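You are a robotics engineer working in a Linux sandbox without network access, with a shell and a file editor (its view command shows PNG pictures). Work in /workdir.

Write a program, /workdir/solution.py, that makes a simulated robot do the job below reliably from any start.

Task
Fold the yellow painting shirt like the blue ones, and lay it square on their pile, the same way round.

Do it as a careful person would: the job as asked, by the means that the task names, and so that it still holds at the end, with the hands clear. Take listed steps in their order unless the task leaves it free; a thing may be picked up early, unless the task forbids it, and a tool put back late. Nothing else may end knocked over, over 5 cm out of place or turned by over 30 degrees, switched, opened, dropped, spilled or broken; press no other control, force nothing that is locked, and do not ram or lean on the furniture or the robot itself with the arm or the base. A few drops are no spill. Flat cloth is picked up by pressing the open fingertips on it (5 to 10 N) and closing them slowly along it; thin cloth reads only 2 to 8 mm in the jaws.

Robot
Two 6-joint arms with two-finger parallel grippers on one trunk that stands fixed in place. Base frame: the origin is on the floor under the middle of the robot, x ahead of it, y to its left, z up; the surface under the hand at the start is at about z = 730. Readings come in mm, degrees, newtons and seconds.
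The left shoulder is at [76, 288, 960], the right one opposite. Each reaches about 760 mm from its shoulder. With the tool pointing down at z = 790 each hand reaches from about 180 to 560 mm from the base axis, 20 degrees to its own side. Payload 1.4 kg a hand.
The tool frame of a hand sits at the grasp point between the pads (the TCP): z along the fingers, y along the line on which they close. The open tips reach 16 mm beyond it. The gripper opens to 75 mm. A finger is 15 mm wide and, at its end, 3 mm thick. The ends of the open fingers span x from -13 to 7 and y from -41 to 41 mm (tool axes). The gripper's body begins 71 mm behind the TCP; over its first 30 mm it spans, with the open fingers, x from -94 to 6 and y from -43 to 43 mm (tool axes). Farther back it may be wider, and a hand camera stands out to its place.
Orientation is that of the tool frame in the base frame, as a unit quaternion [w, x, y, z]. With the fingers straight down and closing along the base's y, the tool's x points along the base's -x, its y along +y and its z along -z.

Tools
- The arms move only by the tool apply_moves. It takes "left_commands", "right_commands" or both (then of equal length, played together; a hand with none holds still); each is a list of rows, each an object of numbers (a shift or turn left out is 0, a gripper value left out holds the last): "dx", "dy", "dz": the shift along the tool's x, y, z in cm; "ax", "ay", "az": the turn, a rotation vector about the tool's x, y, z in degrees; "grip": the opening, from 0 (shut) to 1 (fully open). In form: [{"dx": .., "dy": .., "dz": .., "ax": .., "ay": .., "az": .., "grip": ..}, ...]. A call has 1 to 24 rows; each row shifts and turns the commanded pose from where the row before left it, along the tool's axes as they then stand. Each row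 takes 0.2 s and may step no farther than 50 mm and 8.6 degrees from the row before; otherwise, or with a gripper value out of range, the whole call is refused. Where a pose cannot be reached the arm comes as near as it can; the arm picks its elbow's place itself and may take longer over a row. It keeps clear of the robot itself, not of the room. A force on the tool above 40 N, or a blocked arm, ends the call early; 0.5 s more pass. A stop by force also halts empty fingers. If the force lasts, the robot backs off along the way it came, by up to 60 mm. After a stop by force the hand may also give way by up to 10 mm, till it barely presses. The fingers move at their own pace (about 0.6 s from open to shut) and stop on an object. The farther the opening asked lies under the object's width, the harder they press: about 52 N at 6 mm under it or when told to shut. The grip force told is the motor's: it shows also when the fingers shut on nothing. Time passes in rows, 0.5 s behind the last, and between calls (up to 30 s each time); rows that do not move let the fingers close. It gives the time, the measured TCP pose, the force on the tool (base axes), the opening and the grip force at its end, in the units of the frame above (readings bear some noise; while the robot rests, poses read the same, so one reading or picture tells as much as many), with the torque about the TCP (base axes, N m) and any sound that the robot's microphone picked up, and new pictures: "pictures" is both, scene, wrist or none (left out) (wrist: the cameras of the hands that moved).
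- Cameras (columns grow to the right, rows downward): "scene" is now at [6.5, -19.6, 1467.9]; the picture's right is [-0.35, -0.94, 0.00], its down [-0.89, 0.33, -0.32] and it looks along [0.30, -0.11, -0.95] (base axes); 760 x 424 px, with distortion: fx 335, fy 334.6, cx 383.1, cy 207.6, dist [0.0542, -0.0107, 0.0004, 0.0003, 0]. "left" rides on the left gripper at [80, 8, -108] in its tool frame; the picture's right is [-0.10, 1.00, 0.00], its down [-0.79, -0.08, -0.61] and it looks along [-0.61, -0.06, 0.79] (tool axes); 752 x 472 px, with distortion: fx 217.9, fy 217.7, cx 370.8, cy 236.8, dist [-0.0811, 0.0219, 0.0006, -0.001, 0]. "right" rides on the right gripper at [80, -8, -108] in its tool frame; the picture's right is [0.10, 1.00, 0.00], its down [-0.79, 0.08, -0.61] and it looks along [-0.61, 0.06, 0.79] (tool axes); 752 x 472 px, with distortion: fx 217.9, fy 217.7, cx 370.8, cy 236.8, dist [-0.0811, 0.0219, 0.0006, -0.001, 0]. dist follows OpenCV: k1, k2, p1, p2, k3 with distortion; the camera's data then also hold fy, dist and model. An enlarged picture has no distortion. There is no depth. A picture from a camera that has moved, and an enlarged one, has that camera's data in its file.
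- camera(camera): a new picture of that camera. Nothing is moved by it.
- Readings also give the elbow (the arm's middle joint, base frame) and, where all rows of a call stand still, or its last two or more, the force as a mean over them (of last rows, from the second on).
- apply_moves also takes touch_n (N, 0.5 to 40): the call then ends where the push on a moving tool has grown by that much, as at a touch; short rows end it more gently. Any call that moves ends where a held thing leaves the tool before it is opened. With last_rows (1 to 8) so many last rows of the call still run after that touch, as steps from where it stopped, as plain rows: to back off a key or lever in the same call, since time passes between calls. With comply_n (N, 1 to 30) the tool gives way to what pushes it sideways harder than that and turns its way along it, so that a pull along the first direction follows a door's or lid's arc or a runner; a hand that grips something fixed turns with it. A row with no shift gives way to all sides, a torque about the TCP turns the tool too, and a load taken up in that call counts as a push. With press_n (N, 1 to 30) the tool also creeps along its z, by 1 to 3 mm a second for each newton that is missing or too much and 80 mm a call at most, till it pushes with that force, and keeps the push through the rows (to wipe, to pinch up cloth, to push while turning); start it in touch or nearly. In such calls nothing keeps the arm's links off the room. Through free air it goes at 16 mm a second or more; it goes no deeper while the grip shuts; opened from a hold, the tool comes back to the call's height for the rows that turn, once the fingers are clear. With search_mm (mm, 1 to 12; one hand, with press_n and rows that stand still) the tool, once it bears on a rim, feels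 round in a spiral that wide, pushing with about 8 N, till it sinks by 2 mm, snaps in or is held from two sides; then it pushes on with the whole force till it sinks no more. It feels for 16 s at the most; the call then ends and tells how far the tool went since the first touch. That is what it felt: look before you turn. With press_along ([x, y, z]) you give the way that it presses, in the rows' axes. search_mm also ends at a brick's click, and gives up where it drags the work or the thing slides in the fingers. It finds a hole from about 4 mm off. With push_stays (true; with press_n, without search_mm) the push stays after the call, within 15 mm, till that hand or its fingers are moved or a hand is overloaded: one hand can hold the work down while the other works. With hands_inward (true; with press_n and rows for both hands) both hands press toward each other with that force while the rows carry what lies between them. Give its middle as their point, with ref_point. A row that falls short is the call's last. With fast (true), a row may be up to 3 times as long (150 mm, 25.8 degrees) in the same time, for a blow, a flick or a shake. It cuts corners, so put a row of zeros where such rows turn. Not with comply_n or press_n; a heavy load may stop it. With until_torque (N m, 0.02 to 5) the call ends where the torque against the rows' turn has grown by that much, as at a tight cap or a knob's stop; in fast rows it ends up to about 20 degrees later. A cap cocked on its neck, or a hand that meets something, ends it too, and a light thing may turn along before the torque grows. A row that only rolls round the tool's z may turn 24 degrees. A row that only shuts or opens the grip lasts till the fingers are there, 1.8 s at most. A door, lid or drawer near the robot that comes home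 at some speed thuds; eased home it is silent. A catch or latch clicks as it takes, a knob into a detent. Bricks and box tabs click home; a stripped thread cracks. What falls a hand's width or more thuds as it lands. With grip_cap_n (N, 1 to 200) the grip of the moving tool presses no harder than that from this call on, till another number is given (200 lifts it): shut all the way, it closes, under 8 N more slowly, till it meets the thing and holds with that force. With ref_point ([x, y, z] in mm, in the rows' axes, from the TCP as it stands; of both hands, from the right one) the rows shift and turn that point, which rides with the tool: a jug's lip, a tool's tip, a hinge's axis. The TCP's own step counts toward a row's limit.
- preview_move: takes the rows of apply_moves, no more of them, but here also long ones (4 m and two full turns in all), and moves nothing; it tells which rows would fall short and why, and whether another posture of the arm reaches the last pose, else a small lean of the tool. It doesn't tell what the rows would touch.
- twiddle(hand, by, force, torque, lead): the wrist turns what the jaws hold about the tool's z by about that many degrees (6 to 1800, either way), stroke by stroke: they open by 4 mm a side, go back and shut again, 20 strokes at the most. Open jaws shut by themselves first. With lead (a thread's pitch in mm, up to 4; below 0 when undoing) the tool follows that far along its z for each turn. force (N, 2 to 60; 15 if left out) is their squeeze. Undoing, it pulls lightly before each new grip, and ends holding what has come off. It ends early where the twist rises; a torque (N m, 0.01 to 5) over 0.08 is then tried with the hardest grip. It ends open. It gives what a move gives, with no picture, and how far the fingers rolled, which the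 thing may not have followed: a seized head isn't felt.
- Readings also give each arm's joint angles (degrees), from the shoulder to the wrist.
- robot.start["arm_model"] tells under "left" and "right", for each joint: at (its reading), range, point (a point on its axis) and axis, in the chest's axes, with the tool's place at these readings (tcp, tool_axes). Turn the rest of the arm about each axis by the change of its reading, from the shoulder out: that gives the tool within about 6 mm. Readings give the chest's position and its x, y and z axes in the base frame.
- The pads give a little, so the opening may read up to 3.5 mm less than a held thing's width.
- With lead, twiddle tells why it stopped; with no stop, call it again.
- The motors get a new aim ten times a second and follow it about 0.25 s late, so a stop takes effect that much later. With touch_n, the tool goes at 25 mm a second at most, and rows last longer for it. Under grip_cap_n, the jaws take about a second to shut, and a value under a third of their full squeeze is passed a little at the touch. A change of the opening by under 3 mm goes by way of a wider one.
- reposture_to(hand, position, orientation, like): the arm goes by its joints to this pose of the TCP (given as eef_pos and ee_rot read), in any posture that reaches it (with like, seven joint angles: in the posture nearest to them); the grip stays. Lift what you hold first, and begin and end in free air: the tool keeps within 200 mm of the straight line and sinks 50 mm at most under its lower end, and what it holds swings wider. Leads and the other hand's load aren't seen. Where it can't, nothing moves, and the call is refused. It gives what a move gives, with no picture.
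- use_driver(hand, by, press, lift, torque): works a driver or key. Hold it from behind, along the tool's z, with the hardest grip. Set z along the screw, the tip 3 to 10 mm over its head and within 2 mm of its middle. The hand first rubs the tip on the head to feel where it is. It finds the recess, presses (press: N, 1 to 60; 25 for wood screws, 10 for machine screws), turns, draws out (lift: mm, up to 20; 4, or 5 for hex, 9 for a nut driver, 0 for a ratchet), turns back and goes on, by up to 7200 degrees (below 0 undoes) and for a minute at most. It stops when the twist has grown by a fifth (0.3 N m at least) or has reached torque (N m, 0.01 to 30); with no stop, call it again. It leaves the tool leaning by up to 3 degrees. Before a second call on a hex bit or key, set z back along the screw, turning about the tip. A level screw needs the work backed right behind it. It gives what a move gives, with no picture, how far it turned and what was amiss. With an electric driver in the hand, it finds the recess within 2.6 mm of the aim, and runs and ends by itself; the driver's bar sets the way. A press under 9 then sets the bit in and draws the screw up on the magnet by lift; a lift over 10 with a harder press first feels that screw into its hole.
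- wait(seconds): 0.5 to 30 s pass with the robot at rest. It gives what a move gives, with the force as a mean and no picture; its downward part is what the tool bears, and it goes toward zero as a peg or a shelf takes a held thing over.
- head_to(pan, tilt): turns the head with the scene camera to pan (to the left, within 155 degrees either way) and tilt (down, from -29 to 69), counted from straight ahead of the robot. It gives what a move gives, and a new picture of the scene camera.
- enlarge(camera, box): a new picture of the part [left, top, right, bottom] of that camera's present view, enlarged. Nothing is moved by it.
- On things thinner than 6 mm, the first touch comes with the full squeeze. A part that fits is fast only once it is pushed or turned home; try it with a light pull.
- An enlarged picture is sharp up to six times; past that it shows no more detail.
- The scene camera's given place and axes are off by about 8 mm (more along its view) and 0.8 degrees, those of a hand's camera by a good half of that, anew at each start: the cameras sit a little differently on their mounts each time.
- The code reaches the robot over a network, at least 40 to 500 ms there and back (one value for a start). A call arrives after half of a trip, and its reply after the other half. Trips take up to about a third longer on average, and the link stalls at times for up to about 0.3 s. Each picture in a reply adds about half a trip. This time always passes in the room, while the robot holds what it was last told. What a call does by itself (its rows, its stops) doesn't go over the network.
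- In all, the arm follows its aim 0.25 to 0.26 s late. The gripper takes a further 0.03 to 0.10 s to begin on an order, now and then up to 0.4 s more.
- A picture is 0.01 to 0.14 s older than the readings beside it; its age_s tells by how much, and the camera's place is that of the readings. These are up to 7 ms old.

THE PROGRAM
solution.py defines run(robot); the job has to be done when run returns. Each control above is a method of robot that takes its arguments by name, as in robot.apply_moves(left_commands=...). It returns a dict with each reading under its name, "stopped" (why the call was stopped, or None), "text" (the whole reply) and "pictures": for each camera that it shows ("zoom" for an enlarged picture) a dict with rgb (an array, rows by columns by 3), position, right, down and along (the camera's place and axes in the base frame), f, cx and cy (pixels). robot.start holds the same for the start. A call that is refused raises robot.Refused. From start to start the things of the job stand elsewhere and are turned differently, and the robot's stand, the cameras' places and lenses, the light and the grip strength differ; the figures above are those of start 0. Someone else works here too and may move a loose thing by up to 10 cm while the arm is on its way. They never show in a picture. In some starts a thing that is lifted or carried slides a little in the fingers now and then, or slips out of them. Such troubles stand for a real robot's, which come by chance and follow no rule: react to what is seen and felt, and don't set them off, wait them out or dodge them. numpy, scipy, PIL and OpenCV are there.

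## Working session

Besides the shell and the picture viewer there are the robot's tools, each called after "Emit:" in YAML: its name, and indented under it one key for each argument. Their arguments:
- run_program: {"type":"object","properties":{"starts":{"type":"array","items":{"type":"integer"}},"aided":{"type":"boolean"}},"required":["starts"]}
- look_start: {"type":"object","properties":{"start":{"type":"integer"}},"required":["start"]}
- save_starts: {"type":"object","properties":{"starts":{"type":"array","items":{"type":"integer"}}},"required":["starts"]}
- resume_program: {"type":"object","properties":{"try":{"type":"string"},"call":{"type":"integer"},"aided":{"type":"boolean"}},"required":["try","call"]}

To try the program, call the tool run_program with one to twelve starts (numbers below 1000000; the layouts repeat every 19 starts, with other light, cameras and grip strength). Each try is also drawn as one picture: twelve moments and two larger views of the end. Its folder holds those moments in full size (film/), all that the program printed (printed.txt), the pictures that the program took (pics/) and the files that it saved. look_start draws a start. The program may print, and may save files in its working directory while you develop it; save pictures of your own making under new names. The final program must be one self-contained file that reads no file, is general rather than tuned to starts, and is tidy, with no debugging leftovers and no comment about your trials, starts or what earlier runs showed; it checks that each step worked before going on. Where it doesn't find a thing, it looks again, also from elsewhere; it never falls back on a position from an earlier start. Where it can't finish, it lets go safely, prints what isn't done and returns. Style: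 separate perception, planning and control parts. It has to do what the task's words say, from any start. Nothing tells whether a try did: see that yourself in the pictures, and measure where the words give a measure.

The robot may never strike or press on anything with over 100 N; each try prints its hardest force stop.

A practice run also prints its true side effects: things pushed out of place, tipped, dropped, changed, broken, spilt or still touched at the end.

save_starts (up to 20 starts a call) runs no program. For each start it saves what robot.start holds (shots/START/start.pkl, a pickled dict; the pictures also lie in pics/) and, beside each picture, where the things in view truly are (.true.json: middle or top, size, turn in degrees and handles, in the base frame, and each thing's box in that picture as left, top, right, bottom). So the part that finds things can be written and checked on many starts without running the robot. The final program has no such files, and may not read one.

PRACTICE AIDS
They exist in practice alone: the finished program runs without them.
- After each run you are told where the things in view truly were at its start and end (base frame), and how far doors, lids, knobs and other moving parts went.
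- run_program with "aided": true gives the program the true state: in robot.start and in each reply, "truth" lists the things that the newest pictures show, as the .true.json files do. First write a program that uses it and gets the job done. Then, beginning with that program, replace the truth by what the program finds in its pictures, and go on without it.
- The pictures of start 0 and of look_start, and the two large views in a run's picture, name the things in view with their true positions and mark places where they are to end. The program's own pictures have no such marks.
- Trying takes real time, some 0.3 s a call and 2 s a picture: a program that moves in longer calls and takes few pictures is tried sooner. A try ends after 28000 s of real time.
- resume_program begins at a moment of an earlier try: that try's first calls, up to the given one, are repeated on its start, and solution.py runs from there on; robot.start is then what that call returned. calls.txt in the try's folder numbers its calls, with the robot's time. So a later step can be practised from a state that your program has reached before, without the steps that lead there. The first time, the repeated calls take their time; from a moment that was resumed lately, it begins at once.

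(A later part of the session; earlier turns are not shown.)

```bash
cd /workdir && cat src/c_planning.py
```

```text
# ======================================================================================
# Planning: the arms
# ======================================================================================

ARM_BASE = {LEFT: np.array([60.0, 300, 960]), RIGHT: np.array([60.0, -300, 960])}
UPPER_ARM, FOREARM, FOREARM_CRANK = 264.0, np.hypot(245, 60), np.arctan2(60, 245)
JOINT_STIFFNESS = np.array([90e3, 90e3, 90e3, 25e3, 25e3, 25e3])  # N mm per radian
UP = np.array([0, 0, 1.0])

# Balls that cover the gripper's body, the wrist and the camera (tool axes), and the radii along the arm.
TOOL_BALLS = np.array([[-12, 28, -86, 20], [-12, -28, -86, 20], [-76, 28, -86, 20], [-76, -28, -86, 20],
                       [-44, 0, -125, 33], [-44, 0, -166, 36], [35, 0, -115, 12], [87, 0, -117, 27]], float)
RADII = np.r_[TOOL_BALLS[:, 3], 40, 55, 50, 45, 40, 48, 48, 40]

# The leans a hand may choose from: toward its yaw, and to the left of that.
LEANS = np.array([(a, b) for a in range(-44, 61, 4) for b in range(-56, 57, 4) if np.hypot(a, b) <= 61], float)
LEFTMOST_Y = 480


@dataclass
class Key:
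    """A place for the fingertips. The hand is turned by yaw and would like its tips to lean so."""
    tip: np.ndarray
    yaw: float
    lean: np.ndarray = field(default_factory=lambda: np.zeros(2))
    firmness: float = 1.0
    level: bool = False

    def raised(self, height):
        return replace(self, tip=self.tip + height * UP)

    def toward(self, other, share):
        return Key(self.tip + share * (other.tip - self.tip), self.yaw + share * (other.yaw - self.yaw),
                   self.lean + share * (other.lean - self.lean), min(self.firmness, other.firmness))


PARKED = {LEFT: Key(at((270, 360), 965), 0), RIGHT: Key(at((160, -540), 965), -60)}


def tool_axes(yaw, leans):
    """Fingers down and turned by yaw, then with their tips leant by each of the leans."""
    upright = Rotation.from_euler("z", yaw, degrees=True).as_matrix() @ np.diag([-1.0, 1, -1])
    return Rotation.from_rotvec(np.asarray(leans) @ [[0, -1, 0], [1, 0, 0]], degrees=True).as_matrix() @ upright


def key_of(pose):
    fingers = pose.axes[:, 2]
    lean = fingers[:2] * np.degrees(np.arccos(min(1, -fingers[2]))) / max(np.hypot(*fingers[:2]), 1e-9)
    turned = tool_axes(0, lean).T @ pose.axes
    return Key(pose.tip, heading_of((turned[0, 0], -turned[1, 0])), lean)


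class Postures:
    """How an arm stands with its tips at one point, for each of several tool orientations."""

    def __init__(self, hand, tip, axes):
        axes = axes.reshape(-1, 3, 3)
        base, fingers, tcp = ARM_BASE[hand], axes[:, :, 2], tip - axes @ TIP_IN_TOOL
        wrist = tcp - 166.3 * fingers - 44 * axes[:, :, 0]
        radius = np.linalg.norm((wrist - base)[:, :2], axis=1, keepdims=True)
        ahead = (wrist - base) * [1, 1, 0] / radius
        across = np.cross(UP, ahead)

        def dot(a, b):
            return (a * b).sum(1, keepdims=True)

        pitch = np.arctan2(-fingers[:, 2:], dot(fingers, ahead))
        wrist_axis = ahead * np.sin(pitch) + UP * np.cos(pitch)
        out, up = radius - 20 - 74 * np.cos(pitch), (wrist - base)[:, 2:] + 74 * np.sin(pitch)
        span = np.clip(np.hypot(out, up), 20, UPPER_ARM + FOREARM - 0.01)
        lift = np.arctan2(out, up) - np.arccos((UPPER_ARM ** 2 + span ** 2 - FOREARM ** 2) / (2 * UPPER_ARM * span))
        bend = np.arccos((span ** 2 - UPPER_ARM ** 2 - FOREARM ** 2) / (2 * UPPER_ARM * FOREARM))
        angles = np.degrees(np.hstack([
            lift, bend + FOREARM_CRANK, pitch - lift - bend - FOREARM_CRANK + np.pi / 2,
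            np.arcsin(np.clip(dot(fingers, across), -1, 1)),
            np.arctan2(dot(axes[:, :, 1], wrist_axis), -dot(axes[:, :, 0], wrist_axis))]))
        stretch = (np.degrees(bend) - 10) / 2 - abs(np.hypot(out, up) - span) / 3
        self.margin = np.hstack([angles - [-88, 2, -88, -88, -118], [118, 175, 88, 88, 118] - angles, stretch]).min(1)

        shoulder = base + 20 * ahead
        elbow = shoulder + UPPER_ARM * (ahead * np.sin(lift) + UP * np.cos(lift))
        knuckle = shoulder + ahead * out + UP * up
        forearm = [elbow + share * (knuckle - elbow) for share in np.linspace(0, 1, 5)]
        self.joint_points = np.stack([base + 0 * wrist, shoulder, elbow, knuckle, wrist, wrist], 1)
        self.joint_axes = np.stack([UP + 0 * wrist, across, across, across, wrist_axis, fingers], 1)
        self.balls = np.concatenate([
            tcp[:, None] + TOOL_BALLS[:, :3] @ axes.transpose(0, 2, 1),
            np.stack([(shoulder + elbow) / 2, *forearm, wrist, wrist + 45 * wrist_axis], 1)], 1)


def give_per_newton(hand, pose):
    """Which way and how far the tips yield when they are pushed upward."""
    arm = Postures(hand, pose.tip, pose.axes)
    levers = np.cross(arm.joint_axes[0], pose.tip - arm.joint_points[0])
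    return levers.T @ (levers[:, 2] / JOINT_STIFFNESS)


def sight_blockers(hand, pose, opening, own_camera):
    """Balls round the parts of an arm that may stand in a camera's view."""
    parts = np.array([(x, side * (opening / 2 + y), z, radius) for side in (1, -1) for x, y, z, radius in
                      ((-3, 2, 8, 13), (-3, 3, -8, 16), (-3, 6, -26, 21), (-3, 8, -48, 26),
                       (-20, 25 - opening / 2, -86, 38))] + [(-44, 0, -130, 42)], float)
    gripper = np.c_[pose.tcp + parts[:, :3] @ pose.axes.T, parts[:, 3]]
    if own_camera:
        return gripper
    return np.vstack([gripper, np.c_[Postures(hand, pose.tip, pose.axes).balls[0], RADII]]) + [0, 0, 0, 15]


def crowding(room, wanted, scale):
    return 100 * (np.maximum(wanted - room, 0) / scale) ** 2


class Choices:
    """The ways in which a hand can stand at a key, and what each costs."""

    def __init__(self, hand, key, pile):
        own_axes = Frame(np.zeros(2), key.yaw).axes
        self.leans = LEANS @ own_axes
        if key.level:
            self.leans = self.leans[LEANS[:, 1] == 0] + (key.lean @ own_axes[1]) * own_axes[1]
        arm = Postures(hand, key.tip, tool_axes(key.yaw, self.leans))
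        self.balls = balls = arm.balls
        off_plate = np.linalg.norm(balls - np.clip(balls, *PLATE), axis=2)
        off_table = balls[..., 2] - TABLE_Z
        if pile is not None:
            beside = np.maximum(abs(pile.to_own(balls[..., :2])) - [pile.length / 2, pile.width / 2], 0)
            off_table = np.minimum(off_table, np.hypot(np.linalg.norm(beside, axis=2), balls[..., 2] - PILE_TOP))
        self.costs = (crowding(arm.margin, 12, 2) + crowding((off_plate - RADII).min(1), 28, 4)
                      + crowding((off_table - RADII).min(1), 25, 5)
                      + crowding(LEFTMOST_Y - (balls[..., 1] + RADII).max(1), 20, 10)
                      + 0.2 * key.firmness * ((self.leans - key.lean) ** 2).sum(1))


def cheapest_chain(choices, first_lean, other_balls):
    """One choice for each key, so that the hand is at ease, clear of the other arm and turns smoothly."""
    total, before, trail = np.zeros(1), first_lean[None], []
    for choice, other in zip(choices, other_balls):
        gaps = np.linalg.norm(choice.balls[:, :, None] - other, axis=3) - RADII[:, None] - RADII
        ways = total + 0.4 * ((choice.leans[:, None] - before) ** 2).sum(2)
        trail.append(ways.argmin(1))
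        total, before = ways.min(1) + choice.costs + crowding(gaps.min((1, 2)), 25, 5), choice.leans
    chain = [total.argmin()]
    for back in trail[:0:-1]:
        chain.append(back[chain[-1]])
    return chain[::-1]


def choose_poses(now, keys, pile):
    """For each moving hand its poses: where it is now, then at each of the keys."""
    moving = list(keys[0])
    choices = {hand: [Choices(hand, key[hand], pile) for key in keys] for hand in moving}
    balls = {hand: [choice.balls[choice.costs.argmin()] for choice in choices[hand]] if hand in moving
             else [Postures(hand, now[hand].tip, now[hand].axes).balls[0]] * len(keys) for hand in BOTH}
    poses = {}
    for hand in moving * len(moving):
        chain = cheapest_chain(choices[hand], key_of(now[hand]).lean, balls[RIGHT if hand == LEFT else LEFT])
        balls[hand] = [choice.balls[i] for choice, i in zip(choices[hand], chain)]
        poses[hand] = [now[hand]] + [Pose(key[hand].tip, tool_axes(key[hand].yaw, choice.leans[i]))
                                     for key, choice, i in zip(keys, choices[hand], chain)]
    return poses


def plan_route(now, keys, pile):
    """Poses close together along the straight lines from key to key."""
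    last, dense = {hand: replace(key_of(now[hand]), firmness=np.inf) for hand in keys[0]}, []
    for key in keys:
        parts = 1 + int(max(max(np.linalg.norm(key[hand].tip - last[hand].tip) / 45,
                                abs(key[hand].yaw - last[hand].yaw) / 16) for hand in key))
        dense += [{hand: last[hand].toward(key[hand], i / parts) for hand in key} for i in range(1, parts)] + [key]
        last = key
    return choose_poses(now, dense, pile)


def rows_for(poses, stride):
    """The rows that lead the hands evenly through their poses, at most a stride (mm) in each."""
    turns = {hand: Rotation.from_matrix([pose.axes for pose in way]) for hand, way in poses.items()}
    spans = [np.linalg.norm(np.diff([pose.tip for pose in way], axis=0), axis=1) / stride for way in poses.values()]
    spans += [np.degrees((turn[:-1].inv() * turn[1:]).magnitude()) / 7.5 for turn in turns.values()]
    clock = np.r_[0, np.cumsum(np.max(spans, 0) + 1e-3)]
    ticks = np.linspace(0, clock[-1], int(np.ceil(clock[-1])) + 1)
    rows = {}
    for hand, way in poses.items():
        turn = Slerp(clock, turns[hand])(ticks)
        tips = np.array([np.interp(ticks, clock, part) for part in np.transpose([pose.tip for pose in way])]).T
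        shifts = turn[:-1].inv().apply(np.diff(tips - turn.apply(TIP_IN_TOOL), axis=0)) / 10
        steps = np.c_[shifts, (turn[:-1].inv() * turn[1:]).as_rotvec(degrees=True)]
        rows[hand] = [dict(zip(("dx", "dy", "dz", "ax", "ay", "az"), map(float, step))) for step in steps]
    return rows


# ======================================================================================
# Planning: the folds
# ======================================================================================

FOLD_LINE = 96          # the side folds, from the shirt's middle line
HEM_GRIP, SHOULDER_GRIP = 26, 399   # where the hands take the side fold, from the hem
STRIP_X, STRIP_HEADING = 395, 70    # the strip is made across the table, where both arms reach well
CROSS_FOLD = 203        # from the hem; the longer half, with the collar, covers the shorter
CROSS_GRIP_INSET = 23   # from the strip's edges
PACKET_X, PACKET_HEADING = 365, 58
SPINE_BITE = 12         # the middle of the jaws, inside the packet's fold

# Ways of the hands, as (distance, height). For the side folds the distance runs across the strip from
# its middle, away from the robot; otherwise from the cross fold's final place toward the collar.
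LAY_OUT = ((-135, 345), (-50, 262), (50, 170), (170, 85), (214, 68))
LAY_BACK = ((190, 110), (140, 150), (80, 152), (35, 98), (-5, 52), (-50, 38), (-90, 16))
SHOULDER_LEAD = 14      # the sleeve drags more than the hem, so its hand goes out farther
DOUBLE_UP = ((250, 245), (215, 205), (150, 160), (80, 92), (28, 38), (0, 18))
ONTO_PILE = ((290, 215), (215, 192), (150, 140), (80, 76), (28, 34), (0, 18))
RELEASE_LEAN = 30


def ease_at(hand, key, pile):
    return Choices(hand, key, pile).costs.min()


class SideFolds:
    """The first hold. With side 1 the left hand takes the hem, and the collar swings to the right."""

    def __init__(self, shirt, pile, side):
        self.shirt, self.side = shirt, side
        self.hands = BOTH[::side]
        self.heading = -side * STRIP_HEADING
        self.outward = unit(self.heading + side * 90)
        self.middle = np.array([STRIP_X, max(side * 50, pile.origin[1] + pile.width / 2 + 300)])
        self.grips, self.cost = {}, 0.0
        for hand, places in zip(self.hands, ((HEM_GRIP, HEM_GRIP + 10, HEM_GRIP + 20), (SHOULDER_GRIP, SHOULDER_GRIP - 10))):
            options = [(Key(at(shirt.to_base((along, -side * FOLD_LINE)), CLOTH_Z), shirt.heading + twist, level=True),
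                        0.3 * twist ** 2 + (along - places[0]) ** 2)
                       for along in places for twist in range(-32, 33, 8)]
            costs = [ease_at(hand, key, pile) + extra for key, extra in options]
            self.grips[hand] = options[np.argmin(costs)][0]
            self.cost += min(costs)
        self.cost += 0.3 * ease_at(RIGHT, onto_pile(pile, side)[-1][RIGHT], pile)

    def bar(self, middle, z, heading, lean=0, lead=0):
        """Both hands with the fold taut between them."""
        hem, shoulder = (self.grips[hand].tip for hand in self.hands)
        half = np.linalg.norm(shoulder - hem) / 2
        heading += self.side * np.degrees(lead / 2 / half)
        return {hand: Key(at(middle + end * half * unit(heading), z),
                          heading + self.side * 12, lean * self.outward)
                for hand, end in zip(self.hands, (-1, 1))}

    def lift(self):
        first = np.mean([key.tip[:2] for key in self.grips.values()], 0)
        last = self.middle + LAY_OUT[0][0] * self.outward
        return [self.bar(first + share * (last - first), CLOTH_Z + height,
                         self.shirt.heading + share * (self.heading - self.shirt.heading))
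                for share, height in ((0.08, 58), (0.3, 148), (0.62, 268), (0.95, 368), (1, 368))]

    def lay_out(self):
        return [self.bar(self.middle + distance * self.outward, CLOTH_Z + height, self.heading, lead=SHOULDER_LEAD)
                for distance, height in LAY_OUT]

    def lay_back(self):
        return [self.bar(self.middle + distance * self.outward, CLOTH_Z + height, self.heading, RELEASE_LEAN,
                         lead=BACK_LEAD) for distance, height in LAY_BACK]


BACK_LEAD = 20


class CrossFold:
    """The second hold. The hands stand close together, so they lean apart."""

    def __init__(self, strip):
        self.strip, self.side = strip, -1 if strip.heading > 0 else 1
        self.first = strip.to_base((CROSS_FOLD - strip.length / 2, 0))
        self.packet = Frame(np.array([PACKET_X, self.first[1] + self.side * 45]), -self.side * PACKET_HEADING)
        self.grips = {hand: replace(key, level=True)
                      for hand, key in self.pair(self.first, 2, strip.heading).items()}

    def pair(self, middle, height, heading, lean=0):
        keys = {}
        outward = (middle[0] - 400) / 5 * unit(heading + self.side * 90)
        for hand, edge in zip(BOTH, (unit(heading + 90), unit(heading - 90))):
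            tip = at(middle + edge * (self.strip.width / 2 - CROSS_GRIP_INSET), CLOTH_Z + height)
            keys[hand] = Key(tip, heading + self.side * 90, outward - 21 * edge + lean * unit(heading), firmness=3)
        return keys

    def lift(self):
        top = self.packet.to_base((DOUBLE_UP[0][0], 0))
        return [self.pair(self.first + share * (top - self.first), height,
                          self.strip.heading + share * (self.packet.heading - self.strip.heading))
                for share, height in ((0.04, 60), (0.25, 150), (0.65, 235), (1, 255))]

    def lay(self):
        return [self.pair(self.packet.to_base((distance, 0)), height, self.packet.heading,
                          RELEASE_LEAN * (1 - distance / DOUBLE_UP[0][0])) for distance, height in DOUBLE_UP]


def spine_grip(packet, side, z):
    """The jaws astride the packet's fold, the outer finger the lower."""
    tip = at(packet.to_base((SPINE_BITE - packet.length / 2, 0)), z + 3)
    return Key(tip, packet.heading + side * 90, SPINE_LEAN * unit(packet.heading), level=True)


SPINE_LEAN = 10


def raise_packet(grip, heading):
    return [{RIGHT: Key(grip.tip + at(distance * unit(heading), height), grip.yaw)}
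            for distance, height in ((8, 60), (45, 150), (130, 245), (160, 285))]


def onto_pile(pile, side):
    return [{RIGHT: Key(at(pile.to_base((distance + PLACE_INSET - pile.length / 2, 0)), PILE_TOP + height),
                        pile.heading + side * 90,
                        RELEASE_LEAN * (1 - distance / ONTO_PILE[0][0]) * unit(pile.heading))}
            for distance, height in ONTO_PILE]


PLACE_INSET = 4
```

```bash
cd /workdir && cat src/d_control.py; cat dev/build.sh dev/tail.py dev/var.py dev/dry2.py dev/dryflow.py
```

```text
# ======================================================================================
# Control: the robot
# ======================================================================================

FULL_OPENING = 75.0
HEAD_PAN, HEAD_TILT = -8, 60
TABLE_AREA = ((200, -600), (740, 440))
HOVER = 70


class Rig:
    """The robot: what its hands were last told, what they read, and how far that is from the truth."""

    def __init__(self, robot):
        self.robot, self.reply = robot, robot.start
        self.told = {hand: self.read(hand) for hand in BOTH}
        self.scene = View(robot.start["pictures"]["scene"])
        self.scene_shift = np.zeros(3)
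        self.camera_shift = {hand: None for hand in BOTH}
        self.tip_error = {hand: np.zeros(3) for hand in BOTH}
        self.wrist_errors = {hand: [] for hand in BOTH}
        self.pile = None

    # ---- readings

    def read(self, hand):
        axes = Rotation.from_quat(np.roll(self.reply[hand + "_ee_rot"], -1)).as_matrix()
        return Pose(np.array(self.reply[hand + "_eef_pos"]) + axes @ TIP_IN_TOOL, axes)

    def opening(self, hand):
        return self.reply[hand + "_width"]

    def turn_error(self, hand, pose):
        """The turn that takes a hand's orientation as read to the true one."""
        errors = np.mean(self.wrist_errors[hand] or [np.zeros(3)], 0)
        return Rotation.from_rotvec(errors @ Postures(hand, pose.tip, pose.axes).joint_axes[0, 3:]).as_matrix()

    def blockers(self, camera):
        return np.vstack([sight_blockers(hand, self.read(hand), self.opening(hand), hand == camera) for hand in BOTH])

    # ---- looking

    def turn_head(self, pan, tilt):
        self.scene = View(self.robot.head_to(pan=pan, tilt=tilt)["pictures"]["scene"])

    def look(self, points):
        """An enlarged scene picture of the table round these points."""
        (x0, y0), (x1, y1) = np.min(points, 0), np.max(points, 0)
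        corners = self.scene.pixels([(x, y, TABLE_Z + 20) for x in (x0, x1) for y in (y0, y1)])
        size = np.array(self.scene.rgb.shape[1::-1])
        box = np.r_[np.clip(corners.min(0) - 16, 0, size - 40), np.clip(corners.max(0) + 16, 40, size)]
        view = View(self.robot.enlarge(camera="scene", box=[int(edge) for edge in box])["pictures"]["zoom"])
        view.position += self.scene_shift
        return view

    def sight(self, hand, shape, also_hidden=()):
        """Learn from a hand's camera where that hand truly is beside a shape. Tells whether that worked."""
        view, read = View(self.robot.camera(camera=hand)["pictures"][hand]), self.read(hand)
        if self.camera_shift[hand] is None and self.opening(hand) > 60:
            self.camera_shift[hand] = camera_shift(view, read, self.opening(hand))
        if self.camera_shift[hand] is not None:
            view.position += read.axes @ self.camera_shift[hand]
        turn = self.turn_error(hand, read)
        guess = Pose(read.tip + self.tip_error[hand], turn @ read.axes)
        view.position, view.axes = guess.tip + turn @ (view.position - read.tip), view.axes @ turn.T
        balls = np.vstack([self.blockers(hand), *also_hidden])
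        balls[:, :3] = guess.tip + (balls[:, :3] - read.tip) @ turn.T
        flat = len(shape.heights) == 1
        true, fitting = locate_hand(view, guess, shape, balls, with_tilt=flat)
        if fitting < 0.6:
            return False
        self.tip_error[hand] = true.tip - read.tip
        if flat:
            wrist_axes = Postures(hand, read.tip, read.axes).joint_axes[0, 3:]
            error = Rotation.from_matrix(true.axes @ read.axes.T).as_rotvec()
            self.wrist_errors[hand].append(np.linalg.solve(wrist_axes.T, error))
        return True

    # ---- moving

    def play(self, rows):
        """Send rows for one hand or both. Gives None, or why they did not run to their end."""
        for first in range(0, len(next(iter(rows.values()))), 24):
            self.reply = self.robot.apply_moves(**{hand + "_commands": part[first:first + 24]
                                                   for hand, part in rows.items()})
            if self.reply["stopped"] or "out of reach" in self.reply["text"]:
                self.told.update({hand: self.read(hand) for hand in rows})
                return self.reply["stopped"] or "a place was out of reach"
        return None

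    def go_through(self, poses, stride, opening=None):
        """Move through poses as read; each hand's list begins with the pose it was last told."""
        rows = rows_for(poses, stride)
        if opening is not None:
            for part in rows.values():
                part[0]["grip"] = opening / FULL_OPENING
        self.told.update({hand: way[-1] for hand, way in poses.items()})
        hindrance = self.play(rows)
        if hindrance:
            raise Trouble(hindrance)

    def as_read(self, keys):
        return [{hand: replace(k, tip=k.tip - self.tip_error[hand]) for hand, k in key.items()} for key in keys]

    def follow(self, keys, stride, opening=None):
        """Move the true fingertips through keys."""
        self.go_through(plan_route(self.told, self.as_read(keys), self.pile), stride, opening)

    def here(self, hand):
        return replace(key_of(self.told[hand]), tip=self.told[hand].tip + self.tip_error[hand])

    def travel(self, goal, opening=None):
        """Move empty hands to a key, high over everything on the table."""
        keys = [{hand: self.here(hand).toward(key, share) for hand, key in goal.items()} for share in (0.1, 0.85)]
        keys = [{hand: k.raised(max(0, PILE_TOP + 75 - k.tip[2])) for hand, k in key.items()} for key in keys]
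        self.follow(keys + [goal], 46, opening)

    def park(self):
        away = {hand: key for hand, key in PARKED.items() if np.linalg.norm(self.told[hand].tip - key.tip) > 10}
        if away:
            self.travel({hand: replace(key, tip=key.tip + self.tip_error[hand]) for hand, key in away.items()})

    # ---- gripping

    def press(self, grips, opening, force):
        """Set the open fingertips down on the cloth, level, and push with this force."""
        keys = self.as_read([{hand: key.raised(height) for hand, key in grips.items()} for height in (20, 0)])
        ways = plan_route(self.told, keys, self.pile)
        aims, gives = {}, {}
        for hand, way in ways.items():
            aims[hand] = aim = Pose(way[-1].tip, self.turn_error(hand, way[-1]).T @ way[-1].axes)
            gives[hand] = give_per_newton(hand, aim)
            way[-2:] = [Pose(aim.tip + shift, aim.axes) for shift in (20 * UP, 0, -3 * UP - 3 * gives[hand])]
        self.go_through(ways, 13, opening)
        self.go_through({hand: [self.told[hand], Pose(at(aim.tip, self.read(hand).tip[2]) - force * gives[hand], aim.axes)]
                         for hand, aim in aims.items()}, 12)
        return aims

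    def shut(self, aims, opening):
        """Close the jaws slowly along the cloth, and take the push off."""
        rows = [{"grip": float(grip), "dz": 0.01 * (-1) ** i}
                for i, grip in enumerate(np.linspace(opening / FULL_OPENING, 0, 5)[1:])]
        if self.play({hand: rows for hand in aims}):
            self.play({hand: [{"grip": 0.0}] for hand in aims})
        self.go_through({hand: [self.told[hand], Pose(aim.tip + 12 * UP, aim.axes)] for hand, aim in aims.items()}, 25)

    def pinch(self, grips, opening, thinnest):
        """Pinch up cloth at each grip; a hand that got too little tries again, wider and harder."""
        for attempt in range(4):
            wide = opening + 5 * attempt
            self.shut(self.press(grips, wide, 7 + attempt), wide)
            grips = {hand: key for hand, key in grips.items() if self.opening(hand) < thinnest - 0.2 * attempt}
            if not grips:
                return
        raise Trouble("the cloth could not be pinched up")

    def carry(self, keys, stride):
        self.follow(keys, stride)
        if min(self.opening(hand) for hand in keys[0]) < 0.5:
            raise Trouble("the cloth slipped out of the fingers")

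    def let_go(self, hands, away):
        """Open the jaws, and draw them off the cloth toward away and upward."""
        self.follow([{hand: replace(self.here(hand), tip=self.here(hand).tip + at(LET_GO[0] * away, LET_GO[1]), firmness=10)
                      for hand in hands}], 4, LET_GO[2])
        self.follow([{hand: replace(self.here(hand), tip=self.here(hand).tip + at(distance * away, height), firmness=3)
                      for hand in hands} for distance, height in ((16, 22), (24, 70))], 20)


LET_GO = (10, 0, 28)

# ======================================================================================
# Control: the job
# ======================================================================================

FLAT = (CLOTH_Z,)
STRIP_HEIGHTS = (CLOTH_Z + 1, CLOTH_Z + 9)
PACKET_HEIGHTS = (CLOTH_Z + 3, CLOTH_Z + 18)
PILE_HEIGHTS = (TABLE_Z + 8, TABLE_Z + 22, PILE_TOP - 5)
OPENINGS = (38, 44, 46)


class Job:
    def __init__(self, robot):
        self.rig = Rig(robot)

    def survey(self):
        rig = self.rig
        rig.park()
        view = rig.look(TABLE_AREA)
        rig.pile = fit_rectangle(find_cloth(view, BLUE_HUE, PILE_HEIGHTS), 0)
        return rig.look(find_cloth(view, YELLOW_HUE, FLAT).outline)

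    def take(self, grips, shape, opening, thinnest):
        rig = self.rig
        rig.travel({hand: key.raised(HOVER) for hand, key in grips.items()}, opening)
        for hand in grips:
            rig.sight(hand, shape)
        rig.pinch(grips, opening, thinnest)

    def fold_sides(self, view):
        rig = self.rig
        _, scale, _ = fit_cut(find_cloth(view, YELLOW_HUE, FLAT), view, rig.blockers("scene"))
        shift = view.axes[2] * (view.position[2] - CLOTH_Z) * (1 / scale - 1) / view.axes[2, 2]
        rig.scene_shift += shift
        view.position += shift
        seen = find_cloth(view, YELLOW_HUE, FLAT)
        shirt, _, _ = fit_cut(seen, view, rig.blockers("scene"))
        shape = Shape(YELLOW_HUE, FLAT, [shirt.to_base(SHIRT_CUT)], seen.holes)
        plan = min((SideFolds(shirt, rig.pile, side) for side in SIDES), key=lambda plan: plan.cost)
        middle = shirt.to_base((150, 0))
        rig.travel({hand: Key(at((350, middle[1] / 2 + y), 880), 0) for hand, y in zip(BOTH, (110, -110))}, FULL_OPENING)
        for hand in BOTH:
            rig.sight(hand, shape)
        self.take(plan.grips, shape, OPENINGS[0], 2.1)
        rig.carry(plan.lift(), 34)
        rig.carry(plan.lay_out(), 26)
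        rig.carry(plan.lay_back(), 20)
        rig.let_go(BOTH, -plan.outward)
        return plan.heading

    def fold_across(self, view, heading):
        rig = self.rig
        shape = find_cloth(view, YELLOW_HUE, STRIP_HEIGHTS)
        plan = CrossFold(fit_rectangle(shape, heading))
        self.take(plan.grips, shape, OPENINGS[1], 2.5)
        rig.carry(plan.lift(), 24)
        rig.carry(plan.lay(), 20)
        rig.let_go(BOTH, -unit(plan.packet.heading))
        return plan.packet.heading

    def stack(self, view, heading):
        rig = self.rig
        shape = find_cloth(view, YELLOW_HUE, PACKET_HEIGHTS)
        packet = fit_rectangle(shape, heading)
        blue = find_cloth(rig.look(rig.pile.origin + [[-130], [130]]), BLUE_HUE, PILE_HEIGHTS)
        rig.pile = fit_rectangle(blue, 0)
        side = -1 if heading > 0 else 1
        grip = spine_grip(packet, side, CLOTH_Z)
        self.take({RIGHT: grip}, shape, OPENINGS[2], 2.0)
        way = onto_pile(rig.pile, side)
        rig.carry(raise_packet(grip, packet.heading), 24)
        rig.carry([{RIGHT: way[0][RIGHT].raised(45)}], 28)
        rig.sight(RIGHT, blue, [np.r_[rig.read(RIGHT).tip - depth * UP, 45] for depth in range(40, 250, 40)])
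        rig.carry(way, 18)
        rig.let_go([RIGHT], -unit(rig.pile.heading))

    def run(self):
        self.rig.turn_head(HEAD_PAN, HEAD_TILT)
        heading = self.fold_sides(self.survey())
        heading = self.fold_across(self.survey(), heading)
        self.stack(self.survey(), heading)
        self.rig.park()
        self.rig.look(self.rig.pile.origin + [[-150], [150]])


SIDES = (1, -1)


def run(robot):
    Job(robot).run()
cd /workdir; cat src/a_head.py src/b_perception.py src/c_planning.py src/d_control.py > solution.py
if [ "$1" != final ]; then cat dev/tail.py dev/var.py >> solution.py; fi


# ---------------- development wrapper
np.set_printoptions(precision=1,suppress=True,linewidth=200)
_LOG=[]
def _log(*a): _LOG.append(' '.join(map(str,a)))
_HEM=[(174.5,-93.5),(185,96),(240.5,8.5),(258.5,13.5),(209,-4),(258,85.5),(198.5,-24),(189,70.5),(230,50.5),(187.5,108),(219,135.5),(212.5,54),(215,-93),(183,181),(241,28.5),(177.5,41.5),(274,91),(229.5,170),(249,53)]
class _Spy:
    def __init__(s,r): s.r=r;s.start=r.start;s.Refused=r.Refused;s.n=0;s.T=[]
    def __getattr__(s,name):
        def f(**k):
            import sys
            r=getattr(s.r,name)(**k);s.n+=1;fr=sys._getframe(1);tags=[]
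            while fr and len(tags)<7: tags.append(fr.f_code.co_name);fr=fr.f_back
            tags=[t for t in tags if t not in('play','go_through','follow','run','<dictcomp>','<genexpr>','<listcomp>')][:2]
            if name=='apply_moves':
                _log(s.n,'%.0fs'%r['t'],'/'.join(tags),*[f"| {h[0]} {np.round(r[h+'_eef_pos'])} F{np.round(r[h+'_contact_force'])} w{r[h+'_width']}" for h in BOTH if h+'_commands' in k])
                for l in r['text'].split('\n'):
                    if not l.startswith(('t:','left_','right_','chest','head pan','right joints','left joints','pictures')): _log('      >',l[:200])
            if name=='enlarge':
                for t in r.get('truth',[]):
                    if 'yellow' in t['name']: s.T.append((s.n,t))
            return r
        return f
def _wrap(name,show):
    g=globals()[name]
    def f(*a,**k):
        r=g(*a,**k);_log('    ',name,show(r,*a));return r
    globals()[name]=f
_wrap('locate_hand',lambda r,v,g,*a:'%s %s q%.2f'%(r[0].tip-g.tip,Rotation.from_matrix(r[0].axes@g.axes.T).as_rotvec(degrees=True),r[1]))
_wrap('fit_rectangle',lambda r,s,*a:'%s %s h%.1f %.0fx%.0f'%('Y' if s.hue==YELLOW_HUE else 'B',r.origin,r.heading,r.length,r.width))
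_wrap('fit_cut',lambda r,*a:'%s h%.1f s%.3f q%.2f'%(r[0].origin,r[0].heading,r[1],r[2]))
_wrap('camera_shift',lambda r,*a:r)
_run=run
def run(robot):
    import pickle,traceback
    y=[t for t in robot.start.get('truth',[]) if 'yellow' in t['name']]
    if y:
        lay=int(np.linalg.norm(np.array(_HEM)-np.mean(y[0]['own_corners'][:2],0)[:2],axis=1).argmin());v=_VARIANTS.get(lay,{});globals().update(v);_log('layout',lay,v)
    spy=_Spy(robot)
    try: _run(spy)
    except Exception: _log(traceback.format_exc());print(traceback.format_exc()[-300:])
    finally:
        if hasattr(robot,'twiddle'): open('log.txt','w').write('\n'.join(_LOG)+'\n');pickle.dump(spy.T,open('truth.pkl','wb'))
_VARIANTS={}
# offline check of the motions: fake robot, fake perception
import sys,pickle,json,numpy as np,time
from scipy.spatial.transform import Rotation as Rot
np.set_printoptions(precision=0,suppress=True,linewidth=200)
def dry(st,over={},move=(0,0),quiet=False):
    import types;M=types.ModuleType('sol');sys.modules['sol']=M;G=M.__dict__
    exec(''.join(open(f'/workdir/src/{f}.py').read() for f in('a_head','b_perception','c_planning','d_control')),G)
    V={};exec(open('/workdir/dev/var.py').read(),V);G.update(V['_VARIANTS'].get(st,{}));G.update(over)
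    T=json.load(open(f'/workdir/shots/{st}/pics/000_scene.true.json'))['things'];y=[t for t in T if 'yellow' in t['name']][0];pc=np.array([t for t in T if 'folded' in t['name']][0]['centre'][:2])
    c=np.array(y['own_corners'])[:,:2];o=(c[0]+c[1])/2;shirt=M.Frame(o+move,M.heading_of(np.array(y['neck'][:2])-o));pile=M.Rectangle(pc-[5,0],0,214,178);out=[]
    class Fake:
        def __init__(s):
            s.start=pickle.load(open(f'/workdir/shots/{st}/start.pkl','rb'));s.r=dict(s.start);s.c={h:(np.array(s.r[h+'_eef_pos']),Rot.from_quat(np.roll(s.r[h+'_ee_rot'],-1)).as_matrix()) for h in M.BOTH};s.tag=''
        def apply_moves(s,left_commands=None,right_commands=None,**k):
            rows={h:v for h,v in(('left',left_commands),('right',right_commands)) if v};n=len(next(iter(rows.values())));w={};s.r=dict(s.r)
            def rec(k,v,lim,x=''):
                if v<lim and (k not in w or v<w[k][0]): w[k]=(v,x)
            for i in range(n):
                S={}
                for h in s.c:
                    p,R=s.c[h]
                    if h in rows:
                        r=rows[h][i];d=np.array([r.get(a,0)*10 for a in('dx','dy','dz')]);a=[r.get(a,0) for a in('ax','ay','az')];assert np.linalg.norm(d)<50 and np.linalg.norm(a)<8.6
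                        p=p+R@d;R=R@Rot.from_rotvec(a,degrees=True).as_matrix();s.c[h]=(p,R)
                        if 'grip' in r: s.r[h+'_width']=max(r['grip']*75,5)
                    tip=p+R@M.TIP_IN_TOOL;low=tip[2]<728
                    if not low: s.r[h+'_eef_pos']=p;s.r[h+'_ee_rot']=np.roll(Rot.from_matrix(R).as_quat(),1)
                    tip=s.r[h+'_eef_pos']+R@M.TIP_IN_TOOL;A=M.Postures(h,tip,R);B=S[h]=A.balls[0];x=(tip,M.key_of(M.Pose(tip,R)).lean)
                    rec('ik'+h[0],A.margin[0],5,x);rec('slab'+h[0],(np.linalg.norm(B-np.clip(B,*M.PLATE),axis=1)-M.RADII).min(),15,x);rec('tab'+h[0],(B[:,2]-M.RADII).min()-730,10,x)
                    rec('wall'+h[0],382+pc[0]-max((B[:,0]+M.RADII).max(),tip[0]+12),12,x);rec('door'+h[0],500-(B[:,1]+M.RADII).max(),10,x)
                rec('arms',(np.linalg.norm(S['left'][:,None]-S['right'],axis=2)-M.RADII-M.RADII[:,None]).min(),14,x)
            s.r['t']+=n*.2+.7
            if w: out.append('   !! %s '%s.tag+' '.join('%s %.0f %s%s'%(k,v[0],*v[1]) for k,v in w.items()))
            return s.r
    f=Fake();rig=M.Rig(f);rig.pile=pile;t0=time.time()
    exec(open('/workdir/dev/dryflow.py').read(),dict(G,f=f,rig=rig,shirt=shirt,pile=pile,out=out))
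    print('== %d t%.0f cpu%.0f'%(st,f.r['t'],time.time()-t0),'\n'.join(out))
if __name__=='__main__':
    for st in sys.argv[1:] or range(19): dry(int(st))
plans=[SideFolds(shirt,pile,s) for s in SIDES];plan=min(plans,key=lambda p:p.cost)
out.append('side %d costs %s twist %s'%(plan.side,[int(p.cost) for p in plans],[int(round(k.yaw-shirt.heading)) for k in plan.grips.values()]))
def take(g): rig.travel({h:k.raised(HOVER) for h,k in g.items()},40);rig.pinch(g,40,2)
def leans(): out[0]+=' '+' '.join(str(key_of(rig.told[h]).lean) for h in BOTH)
f.tag='park';rig.park()
f.tag='look';rig.travel({hand: Key(at((350, shirt.origin[1] / 2 + y), 880), 0) for hand, y in zip(BOTH, (110, -110))})
f.tag='take1';take(plan.grips)
f.tag='lift';rig.carry(plan.lift(),34);f.tag='out';rig.carry(plan.lay_out(),26);f.tag='back';rig.carry(plan.lay_back(),20);leans()
f.tag='letgo1';rig.let_go(BOTH,-plan.outward);f.tag='park1';rig.park()
c=CrossFold(Rectangle(plan.middle,plan.heading,436,186))
f.tag='take2';take(c.grips);f.tag='lift2';rig.carry(c.lift(),24);f.tag='lay2';rig.carry(c.lay(),20);leans()
f.tag='letgo2';rig.let_go(BOTH,-unit(c.packet.heading));f.tag='park2';rig.park()
pk=Rectangle(c.packet.to_base((110,0)),c.packet.heading,225,186);g=spine_grip(pk,plan.side,CLOTH_Z)
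f.tag='take3';take({RIGHT:g});way=onto_pile(pile,plan.side)
f.tag='raise';rig.carry(raise_packet(g,pk.heading),24);f.tag='over';rig.carry([{RIGHT:way[0][RIGHT].raised(45)}],28);f.tag='onto';rig.carry(way,18);leans()
f.tag='letgo3';rig.let_go([RIGHT],-unit(0));f.tag='park3';rig.park()
```

```bash
cd /workdir && (OMP_NUM_THREADS=1 python3 dev/dry2.py 0 3 5 > /tmp/a.txt & OMP_NUM_THREADS=1 python3 dev/dry2.py 8 13 17 > /tmp/b.txt; wait; cat /tmp/a.txt /tmp/b.txt)
```

```text
== 0 t86 cpu13 side -1 costs [867, 661] twist [0, 0] [ 27. -10.] [-12. -16.] [34.  2.] [-9. 39.] [0. 0.] [16. 16.]
   !! take1 arms 8 [206.   3. 729.][-32.  -1.] slabr 14 [206.   4. 737.][-32.  -1.]
   !! take1 slabr 14 [206.   3. 729.][-32.  -1.] arms 8 [206.   3. 729.][-32.  -1.]
   !! take1 slabr 14 [206.   3. 729.][-32.  -1.] arms 8 [206.   3. 729.][-32.  -1.]
   !! take1 slabr 14 [207.   2. 729.][-32.  -1.] arms 8 [207.   2. 729.][-32.  -1.]
   !! lift arms 1 [205.   1. 752.][-33.   6.]
   !! out walll 6 [665.  45. 800.][ 34. -14.]
   !! back walll 11 [659.  47. 812.][ 34. -14.]
   !! take2 slabl -4 [323. -32. 810.][ 34. -16.]
   !! lay2 slabl 7 [326. -39. 782.][33.  1.]
   !! letgo2 slabl -8 [291. -95. 779.][ 24. -16.]
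== 3 t87 cpu12 side -1 costs [504, 302] twist [0, -8] [ 28. -10.] [-11. -16.] [34.  2.] [-9. 39.] [0. 0.] [16.  0.]
   !! take1 arms 1 [286. 109. 802.][ 4. -0.]
   !! take1 slabr -19 [286. 109. 760.][17.  2.]
   !! lift slabr -20 [283. 104. 753.][13.  1.]
   !! take2 slabl -4 [323. -32. 810.][ 34. -16.]
   !! lay2 slabl 7 [326. -39. 782.][33.  1.]
   !! letgo2 slabl -8 [291. -95. 779.][ 24. -16.]
== 5 t90 cpu13 side -1 costs [3489, 367] twist [0, 0] [ 28. -10.] [-11. -16.] [34.  2.] [-9. 39.] [0. 0.] [28.  0.]
   !! take1 slabr -27 [277. 175. 812.][31.  8.] arms 11 [276. 181. 805.][45.  6.]
   !! take1 slabr 1 [275. 184. 794.][44. 18.]
   !! take1 slabr 12 [275. 184. 744.][24.  2.]
   !! lift slabr -24 [272. 178. 752.][10.  7.]
   !! take2 slabl -5 [323.  23. 810.][ 35. -14.]
   !! lay2 slabl 8 [327.  18. 783.][33. -1.]
   !! letgo2 slabl -8 [291. -39. 779.][ 24. -16.]
== 8 t90 cpu14 side 1 costs [438, 438] twist [0, 8] [-11.  16.] [28. 10.] [  1. -47.] [ 6. -1.] [0. 0.] [ 8. -0.]
   !! take1 slabl -27 [259. -45. 763.][ 6. -4.]
   !! take1 slabl 11 [259. -45. 744.][24.  1.]
   !! lift slabl -27 [256. -41. 752.][ 9. -1.]
   !! take2 slabr -8 [321.  30. 809.][35. 14.]
== 13 t89 cpu12 side 1 costs [1087, 17834] twist [0, 24] [-10.   7.] [27. 10.] [ -3. -49.] [ 8. -5.] [0. 0.] [-20.   0.]
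   !! take1 arms 11 [568.  69. 747.][33. 13.]
   !! take1 arms 12 [568.  69. 734.][33. 13.]
   !! take1 arms 12 [568.  69. 734.][33. 13.]
   !! take1 arms 10 [568.  69. 734.][33. 13.]
   !! out wallr 8 [663. -34. 800.][34. 14.]
   !! take2 slabr -8 [321.  36. 809.][35. 14.]
== 17 t89 cpu16 side 1 costs [1207, 2757] twist [0, 32] [-12.  16.] [27. 10.] [ -3. -49.] [ 8. -5.] [0. 0.] [ 8. -0.]
   !! take2 slabr -8 [321.  36. 809.][35. 14.]
```

View /workdir/start0/pics/000_scene.png

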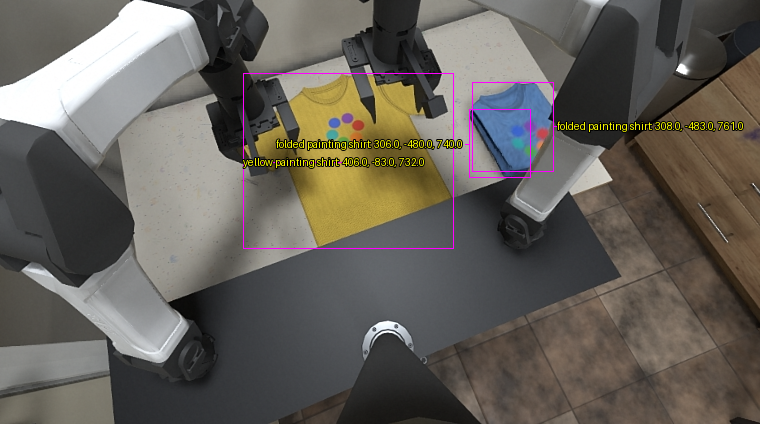

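```bash
cd /workdir && ls runs/007_start3 runs/008_start3 && head -c 3000 runs/007_start3/log.txt; head -c 1500 runs/007_start3/calls.txt; grep -n "arms\|RAD\|rad" dev/plan0.py dev/dry.py | head -20
```

```text
runs/007_start3:
calls.txt
film
film.png
log.txt
pics
printed.txt
solution.py

runs/008_start3:
calls.txt
data.pkl
film
film.png
log.txt
pics
printed.txt
solution.py
   6.0 travel  | l [281.5 -72.9 782.1] e[0.  0.1 1.8] F[-5.9  7.9  0.9] w31.3 g0.0 | r [646.4 -83.7 780.3] e[ 1.1 -1.1  6. ] F[-10.4  -3.5   2.6] w31.9 g0.0
lean [[-7.8 -2. ]] [[37.8 13.1]]
   8.1 touch  | l [283.2 -75.4 751.4] e[ 3.6 -6.7 14.5] F[ 3.9 -4.2  5.7] w31.3 g0.4 | r [654.4 -79.2 750.3] e[20.5  7.6 31.3] F[4.2 1.9 5.2] w31.9 g0.1
   9.1 press  | l [283.4 -74.3 752. ] e[  6.2 -11.3  17.7] F[ 2.7 -1.8  5.8] w31.3 g0.1 | r [653.  -80.2 749.8] e[34.2 12.2 44.6] F[3.8 0.9 5.2] w31.9 g0.0
  15.9 close  | l [282.9 -74.  751.1] e[  5.7 -11.   16.8] F[1.2 0.  6. ] w3.1 g57.9 | r [651.7 -79.6 749.3] e[32.9 12.8 44.1] F[2.  0.3 5.3] w2.5 g51.8
  17.1 ease  | l [284.2 -74.2 764.1] e[ 2.7 -1.2  3.8] F[-3.4  4.   0.6] w3.1 g58.4 | r [644.7 -81.2 755. ] e[-0.6  1.4  0.7] F[-13.6  -4.9   1.1] w2.5 g51.9
  21.7 up  | l [ 208.7  160.5 1111.8] e[ 1.9 -2.2  0.7] F[ 3.5 -0.3  3.9] w2.8 g57.8 | r [ 319.7 -201.3 1112.8] e[-1.3  2.5 -0.8] F[3.  3.2 4.7] w2.2 g50.6
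      T {'centre': [262.0, -42.0, 994.0], 'top_z': 1120.0, 'own_corners': [[199.0, 179.0, 874.0], [180.0, 162.0, 1052.0], [261.0, -160.0, 954.0], [303.0, -133.0, 779.0]], 'lies_open': 0.16, 'neck': [351.0, -208.0, 1022.0]}
  26.9 lay  | l [542.3 260.  774.6] e[ 1.6 -2.6  1.6] F[-10.8   0.9   0.3] w2.8 g57.9 | r [645.8 -94.8 770.1] e[-2.8  0.7 -0.1] F[-4.5 -2.5  3. ] w2.2 g50.5
      T {'centre': [510.0, 32.0, 737.0], 'top_z': 770.0, 'own_corners': [[329.0, 220.0, 732.0], [478.0, 258.0, 738.0], [495.0, -96.0, 738.0], [348.0, -133.0, 736.0]], 'lies_open': 0.71, 'neck': [606.0, -143.0, 732.0]}
  29.7 back1  | l [401.4 218.6 894.2] e[ 0.  -0.9 -1.9] F[ 7.5 -1.9  0.8] w2.8 g58.0 | r [ 515.4 -134.3  892.9] e[-0.8  4.  -2.8] F[7.5 3.  0.3] w2.2 g50.5
      T {'centre': [455.0, 19.0, 791.0], 'top_z': 895.0, 'own_corners': [[339.0, 227.0, 732.0], [394.0, 236.0, 816.0], [500.0, -89.0, 735.0], [355.0, -125.0, 736.0]], 'lies_open': 0.34, 'neck': [545.0, -158.0, 804.0]}
  33.2 back2  | l [266.8 173.1 765. ] e[ 3.4 -0.3  1.3] F[0.6 1.5 0.3] w2.8 g58.0 | r [ 375.9 -180.8  762. ] e[ 1.5  3.2 -0.1] F[ 2.2  0.9 -1.7] w2.2 g50.4
      T {'centre': [395.0, -2.0, 738.0], 'top_z': 762.0, 'own_corners': [[337.0, 223.0, 732.0], [318.0, 212.0, 731.0], [488.0, -94.0, 735.0], [343.0, -123.0, 733.0]], 'lies_open': 0.46, 'neck': [456.0, -190.0, 732.0]}
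  34.4 open  | l [264.3 174.3 764.1] e[0.9 0.9 0.4] F[-0.2  1.1  0.9] w29.8 g0.1 | r [ 375.  -182.4  761.5] e[ 0.6  1.6 -0.6] F[ 1.  -0.2 -1.1] w30.4 g0.0
  35.6 off  | l [236.9 175.1 821.6] e[-1.5  1.7 -2.1] F[ 0.6 -0.9 -2.7] w29.8 g0.0 | r [ 350.7 -184.1  821.6] e[ 1.3 -0.1 -0.5] F[ 1.3  0.  -4.4] w30.4 g0.0
  39.7 park  | l [266.8 360.2 980. ] e[-0.2  0.2 -1. ] F[-5.1 -2.5 -4.4] w37.8 g0.1 | r [ 157.2 -537.5  979.9] e[-1.3 -0.1 -1.1] F[-3.   6.2 -3.1] w37.2 g0.0
      T {'centre': [395.0, -3.0, 737.0], 'top_z': 755.0, 'own_corners': [[337.0, 222.0, 732.0], [319.0, 210.0, 731.0], [489.0, -94.0, 735.0], [342.0, -124.0, 731.0]], 'lies_open': 0.47, 'neck': [457.0, -191.0, 732.0]}
1 1.3 s head_to
2 6.0 s apply_moves
3 8.1 s apply_moves
4 9.1 s apply_moves
5 15.9 s apply_moves
6 17.1 s apply_moves
7 21.7 s apply_moves
8 26.9 s apply_moves
9 29.7 s apply_moves
10 33.2 s apply_moves
11 34.4 s apply_moves
12 35.6 s apply_moves
13 39.7 s apply_moves
14 39.8 s enlarge
15 45.2 s apply_moves
16 46.1 s apply_moves
17 47.5 s apply_moves
18 49.5 s apply_moves
19 51.6 s apply_moves
20 52.4 s apply_moves
21 54.2 s apply_moves
22 56.3 s apply_moves
23 57.1 s apply_moves
24 59.4 s apply_moves
25 60.5 s apply_moves
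26 65.2 s apply_moves
27 70.2 s apply_moves
28 71.6 s apply_moves
29 72.6 s apply_moves
30 78.5 s apply_moves
31 78.6 s enlarge
32 83.0 s apply_moves
33 84.8 s apply_moves
34 85.6 s apply_moves
35 87.3 s apply_moves
36 89.1 s apply_moves
37 89.9 s apply_moves
38 91.6 s apply_moves
39 93.7 s apply_moves
40 94.5 s apply_moves
41 96.2 s apply_moves
42 97.2 s apply_moves
43 98.8 s apply_moves
44 101.4 s apply_moves
45 104.6 s apply_moves
46 111.1 s apply_moves
47 112.4 s apply_moves
48 115.0 s apply_moves
49 115.0 s enlarge
dev/plan0.py:5:    p=tipp-R@TIP;W=p-166.3*R[:,:,2]-44*R[:,:,0];d=W-BASE[h];rad=np.hypot(d[:,0],d[:,1])
dev/plan0.py:6:    e=np.c_[d[:,:2]/rad[:,None],0*rad];n=np.c_[-e[:,1],e[:,0],0*rad];up=np.array([0,0,1.]);z=R[:,:,2]
dev/plan0.py:10:    r=rad-20-74*np.cos(th);v=d[:,2]+74*np.sin(th);D0=np.hypot(r,v);D=np.clip(D0,20,L1+L2-.01)
dev/plan0.py:17:RAD=np.r_[TOOL[:,3],40,55,50,45,40,48,48,40]
dev/plan0.py:34:            k=k[h];t=np.radians(k['yaw']);l=LEANS@np.array([[np.cos(t),np.sin(t)],[-np.sin(t),np.cos(t)]]);R=lean_R(l,k['yaw']);m,C=arm(h,np.array(k['p'],float),R)
dev/plan0.py:35:            slab=(np.linalg.norm(np.maximum(np.maximum([-60,-400,868]-C,C-[160,400,893]),0),axis=2)-RAD).min(1)
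dev/plan0.py:36:            c=pen(m,12,2)+pen(slab,25,5)+pen((C[...,2]-RAD).min(1)-730,25,5)+pen(480-(C[...,1]+RAD).max(1),20,10)
dev/plan0.py:43:            if o in body: c=c+pen((np.linalg.norm(C[:,:,None]-body[o][i],axis=3)-RAD[:,None]-RAD).min((1,2)),25,6)
dev/dry.py:25:            rec('arms',arm_gap(*S.values()),i)
```

```bash
cd /workdir && grep -h ">" runs/00[3-8]*/log.txt | sed 's/[0-9.-]\+/N/g' | sort | uniq -c | sort -rn | head -20
```

```text
     27       > stops so far: N, the hardest at N N
      5       > right hand out of reach, approached as far as the arm can: row N (row N: the arm would meet the robot's body; short by N mm and N degrees)
      3       > right hand out of reach, approached as far as the arm can: row N (row N: joint N at its end (N is at the shoulder); short by N mm and N degrees)
      2       > stopped in row N (right hand): the force on the tool passed its limit at N N (the readings are from after the stop); the commanded pose is now the measured one
      2       > stopped in row N (right hand): the force on the tool passed its limit at N N (the readings are from after the stop) (hand on the robot's body); the commanded pose is now the measured one
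```

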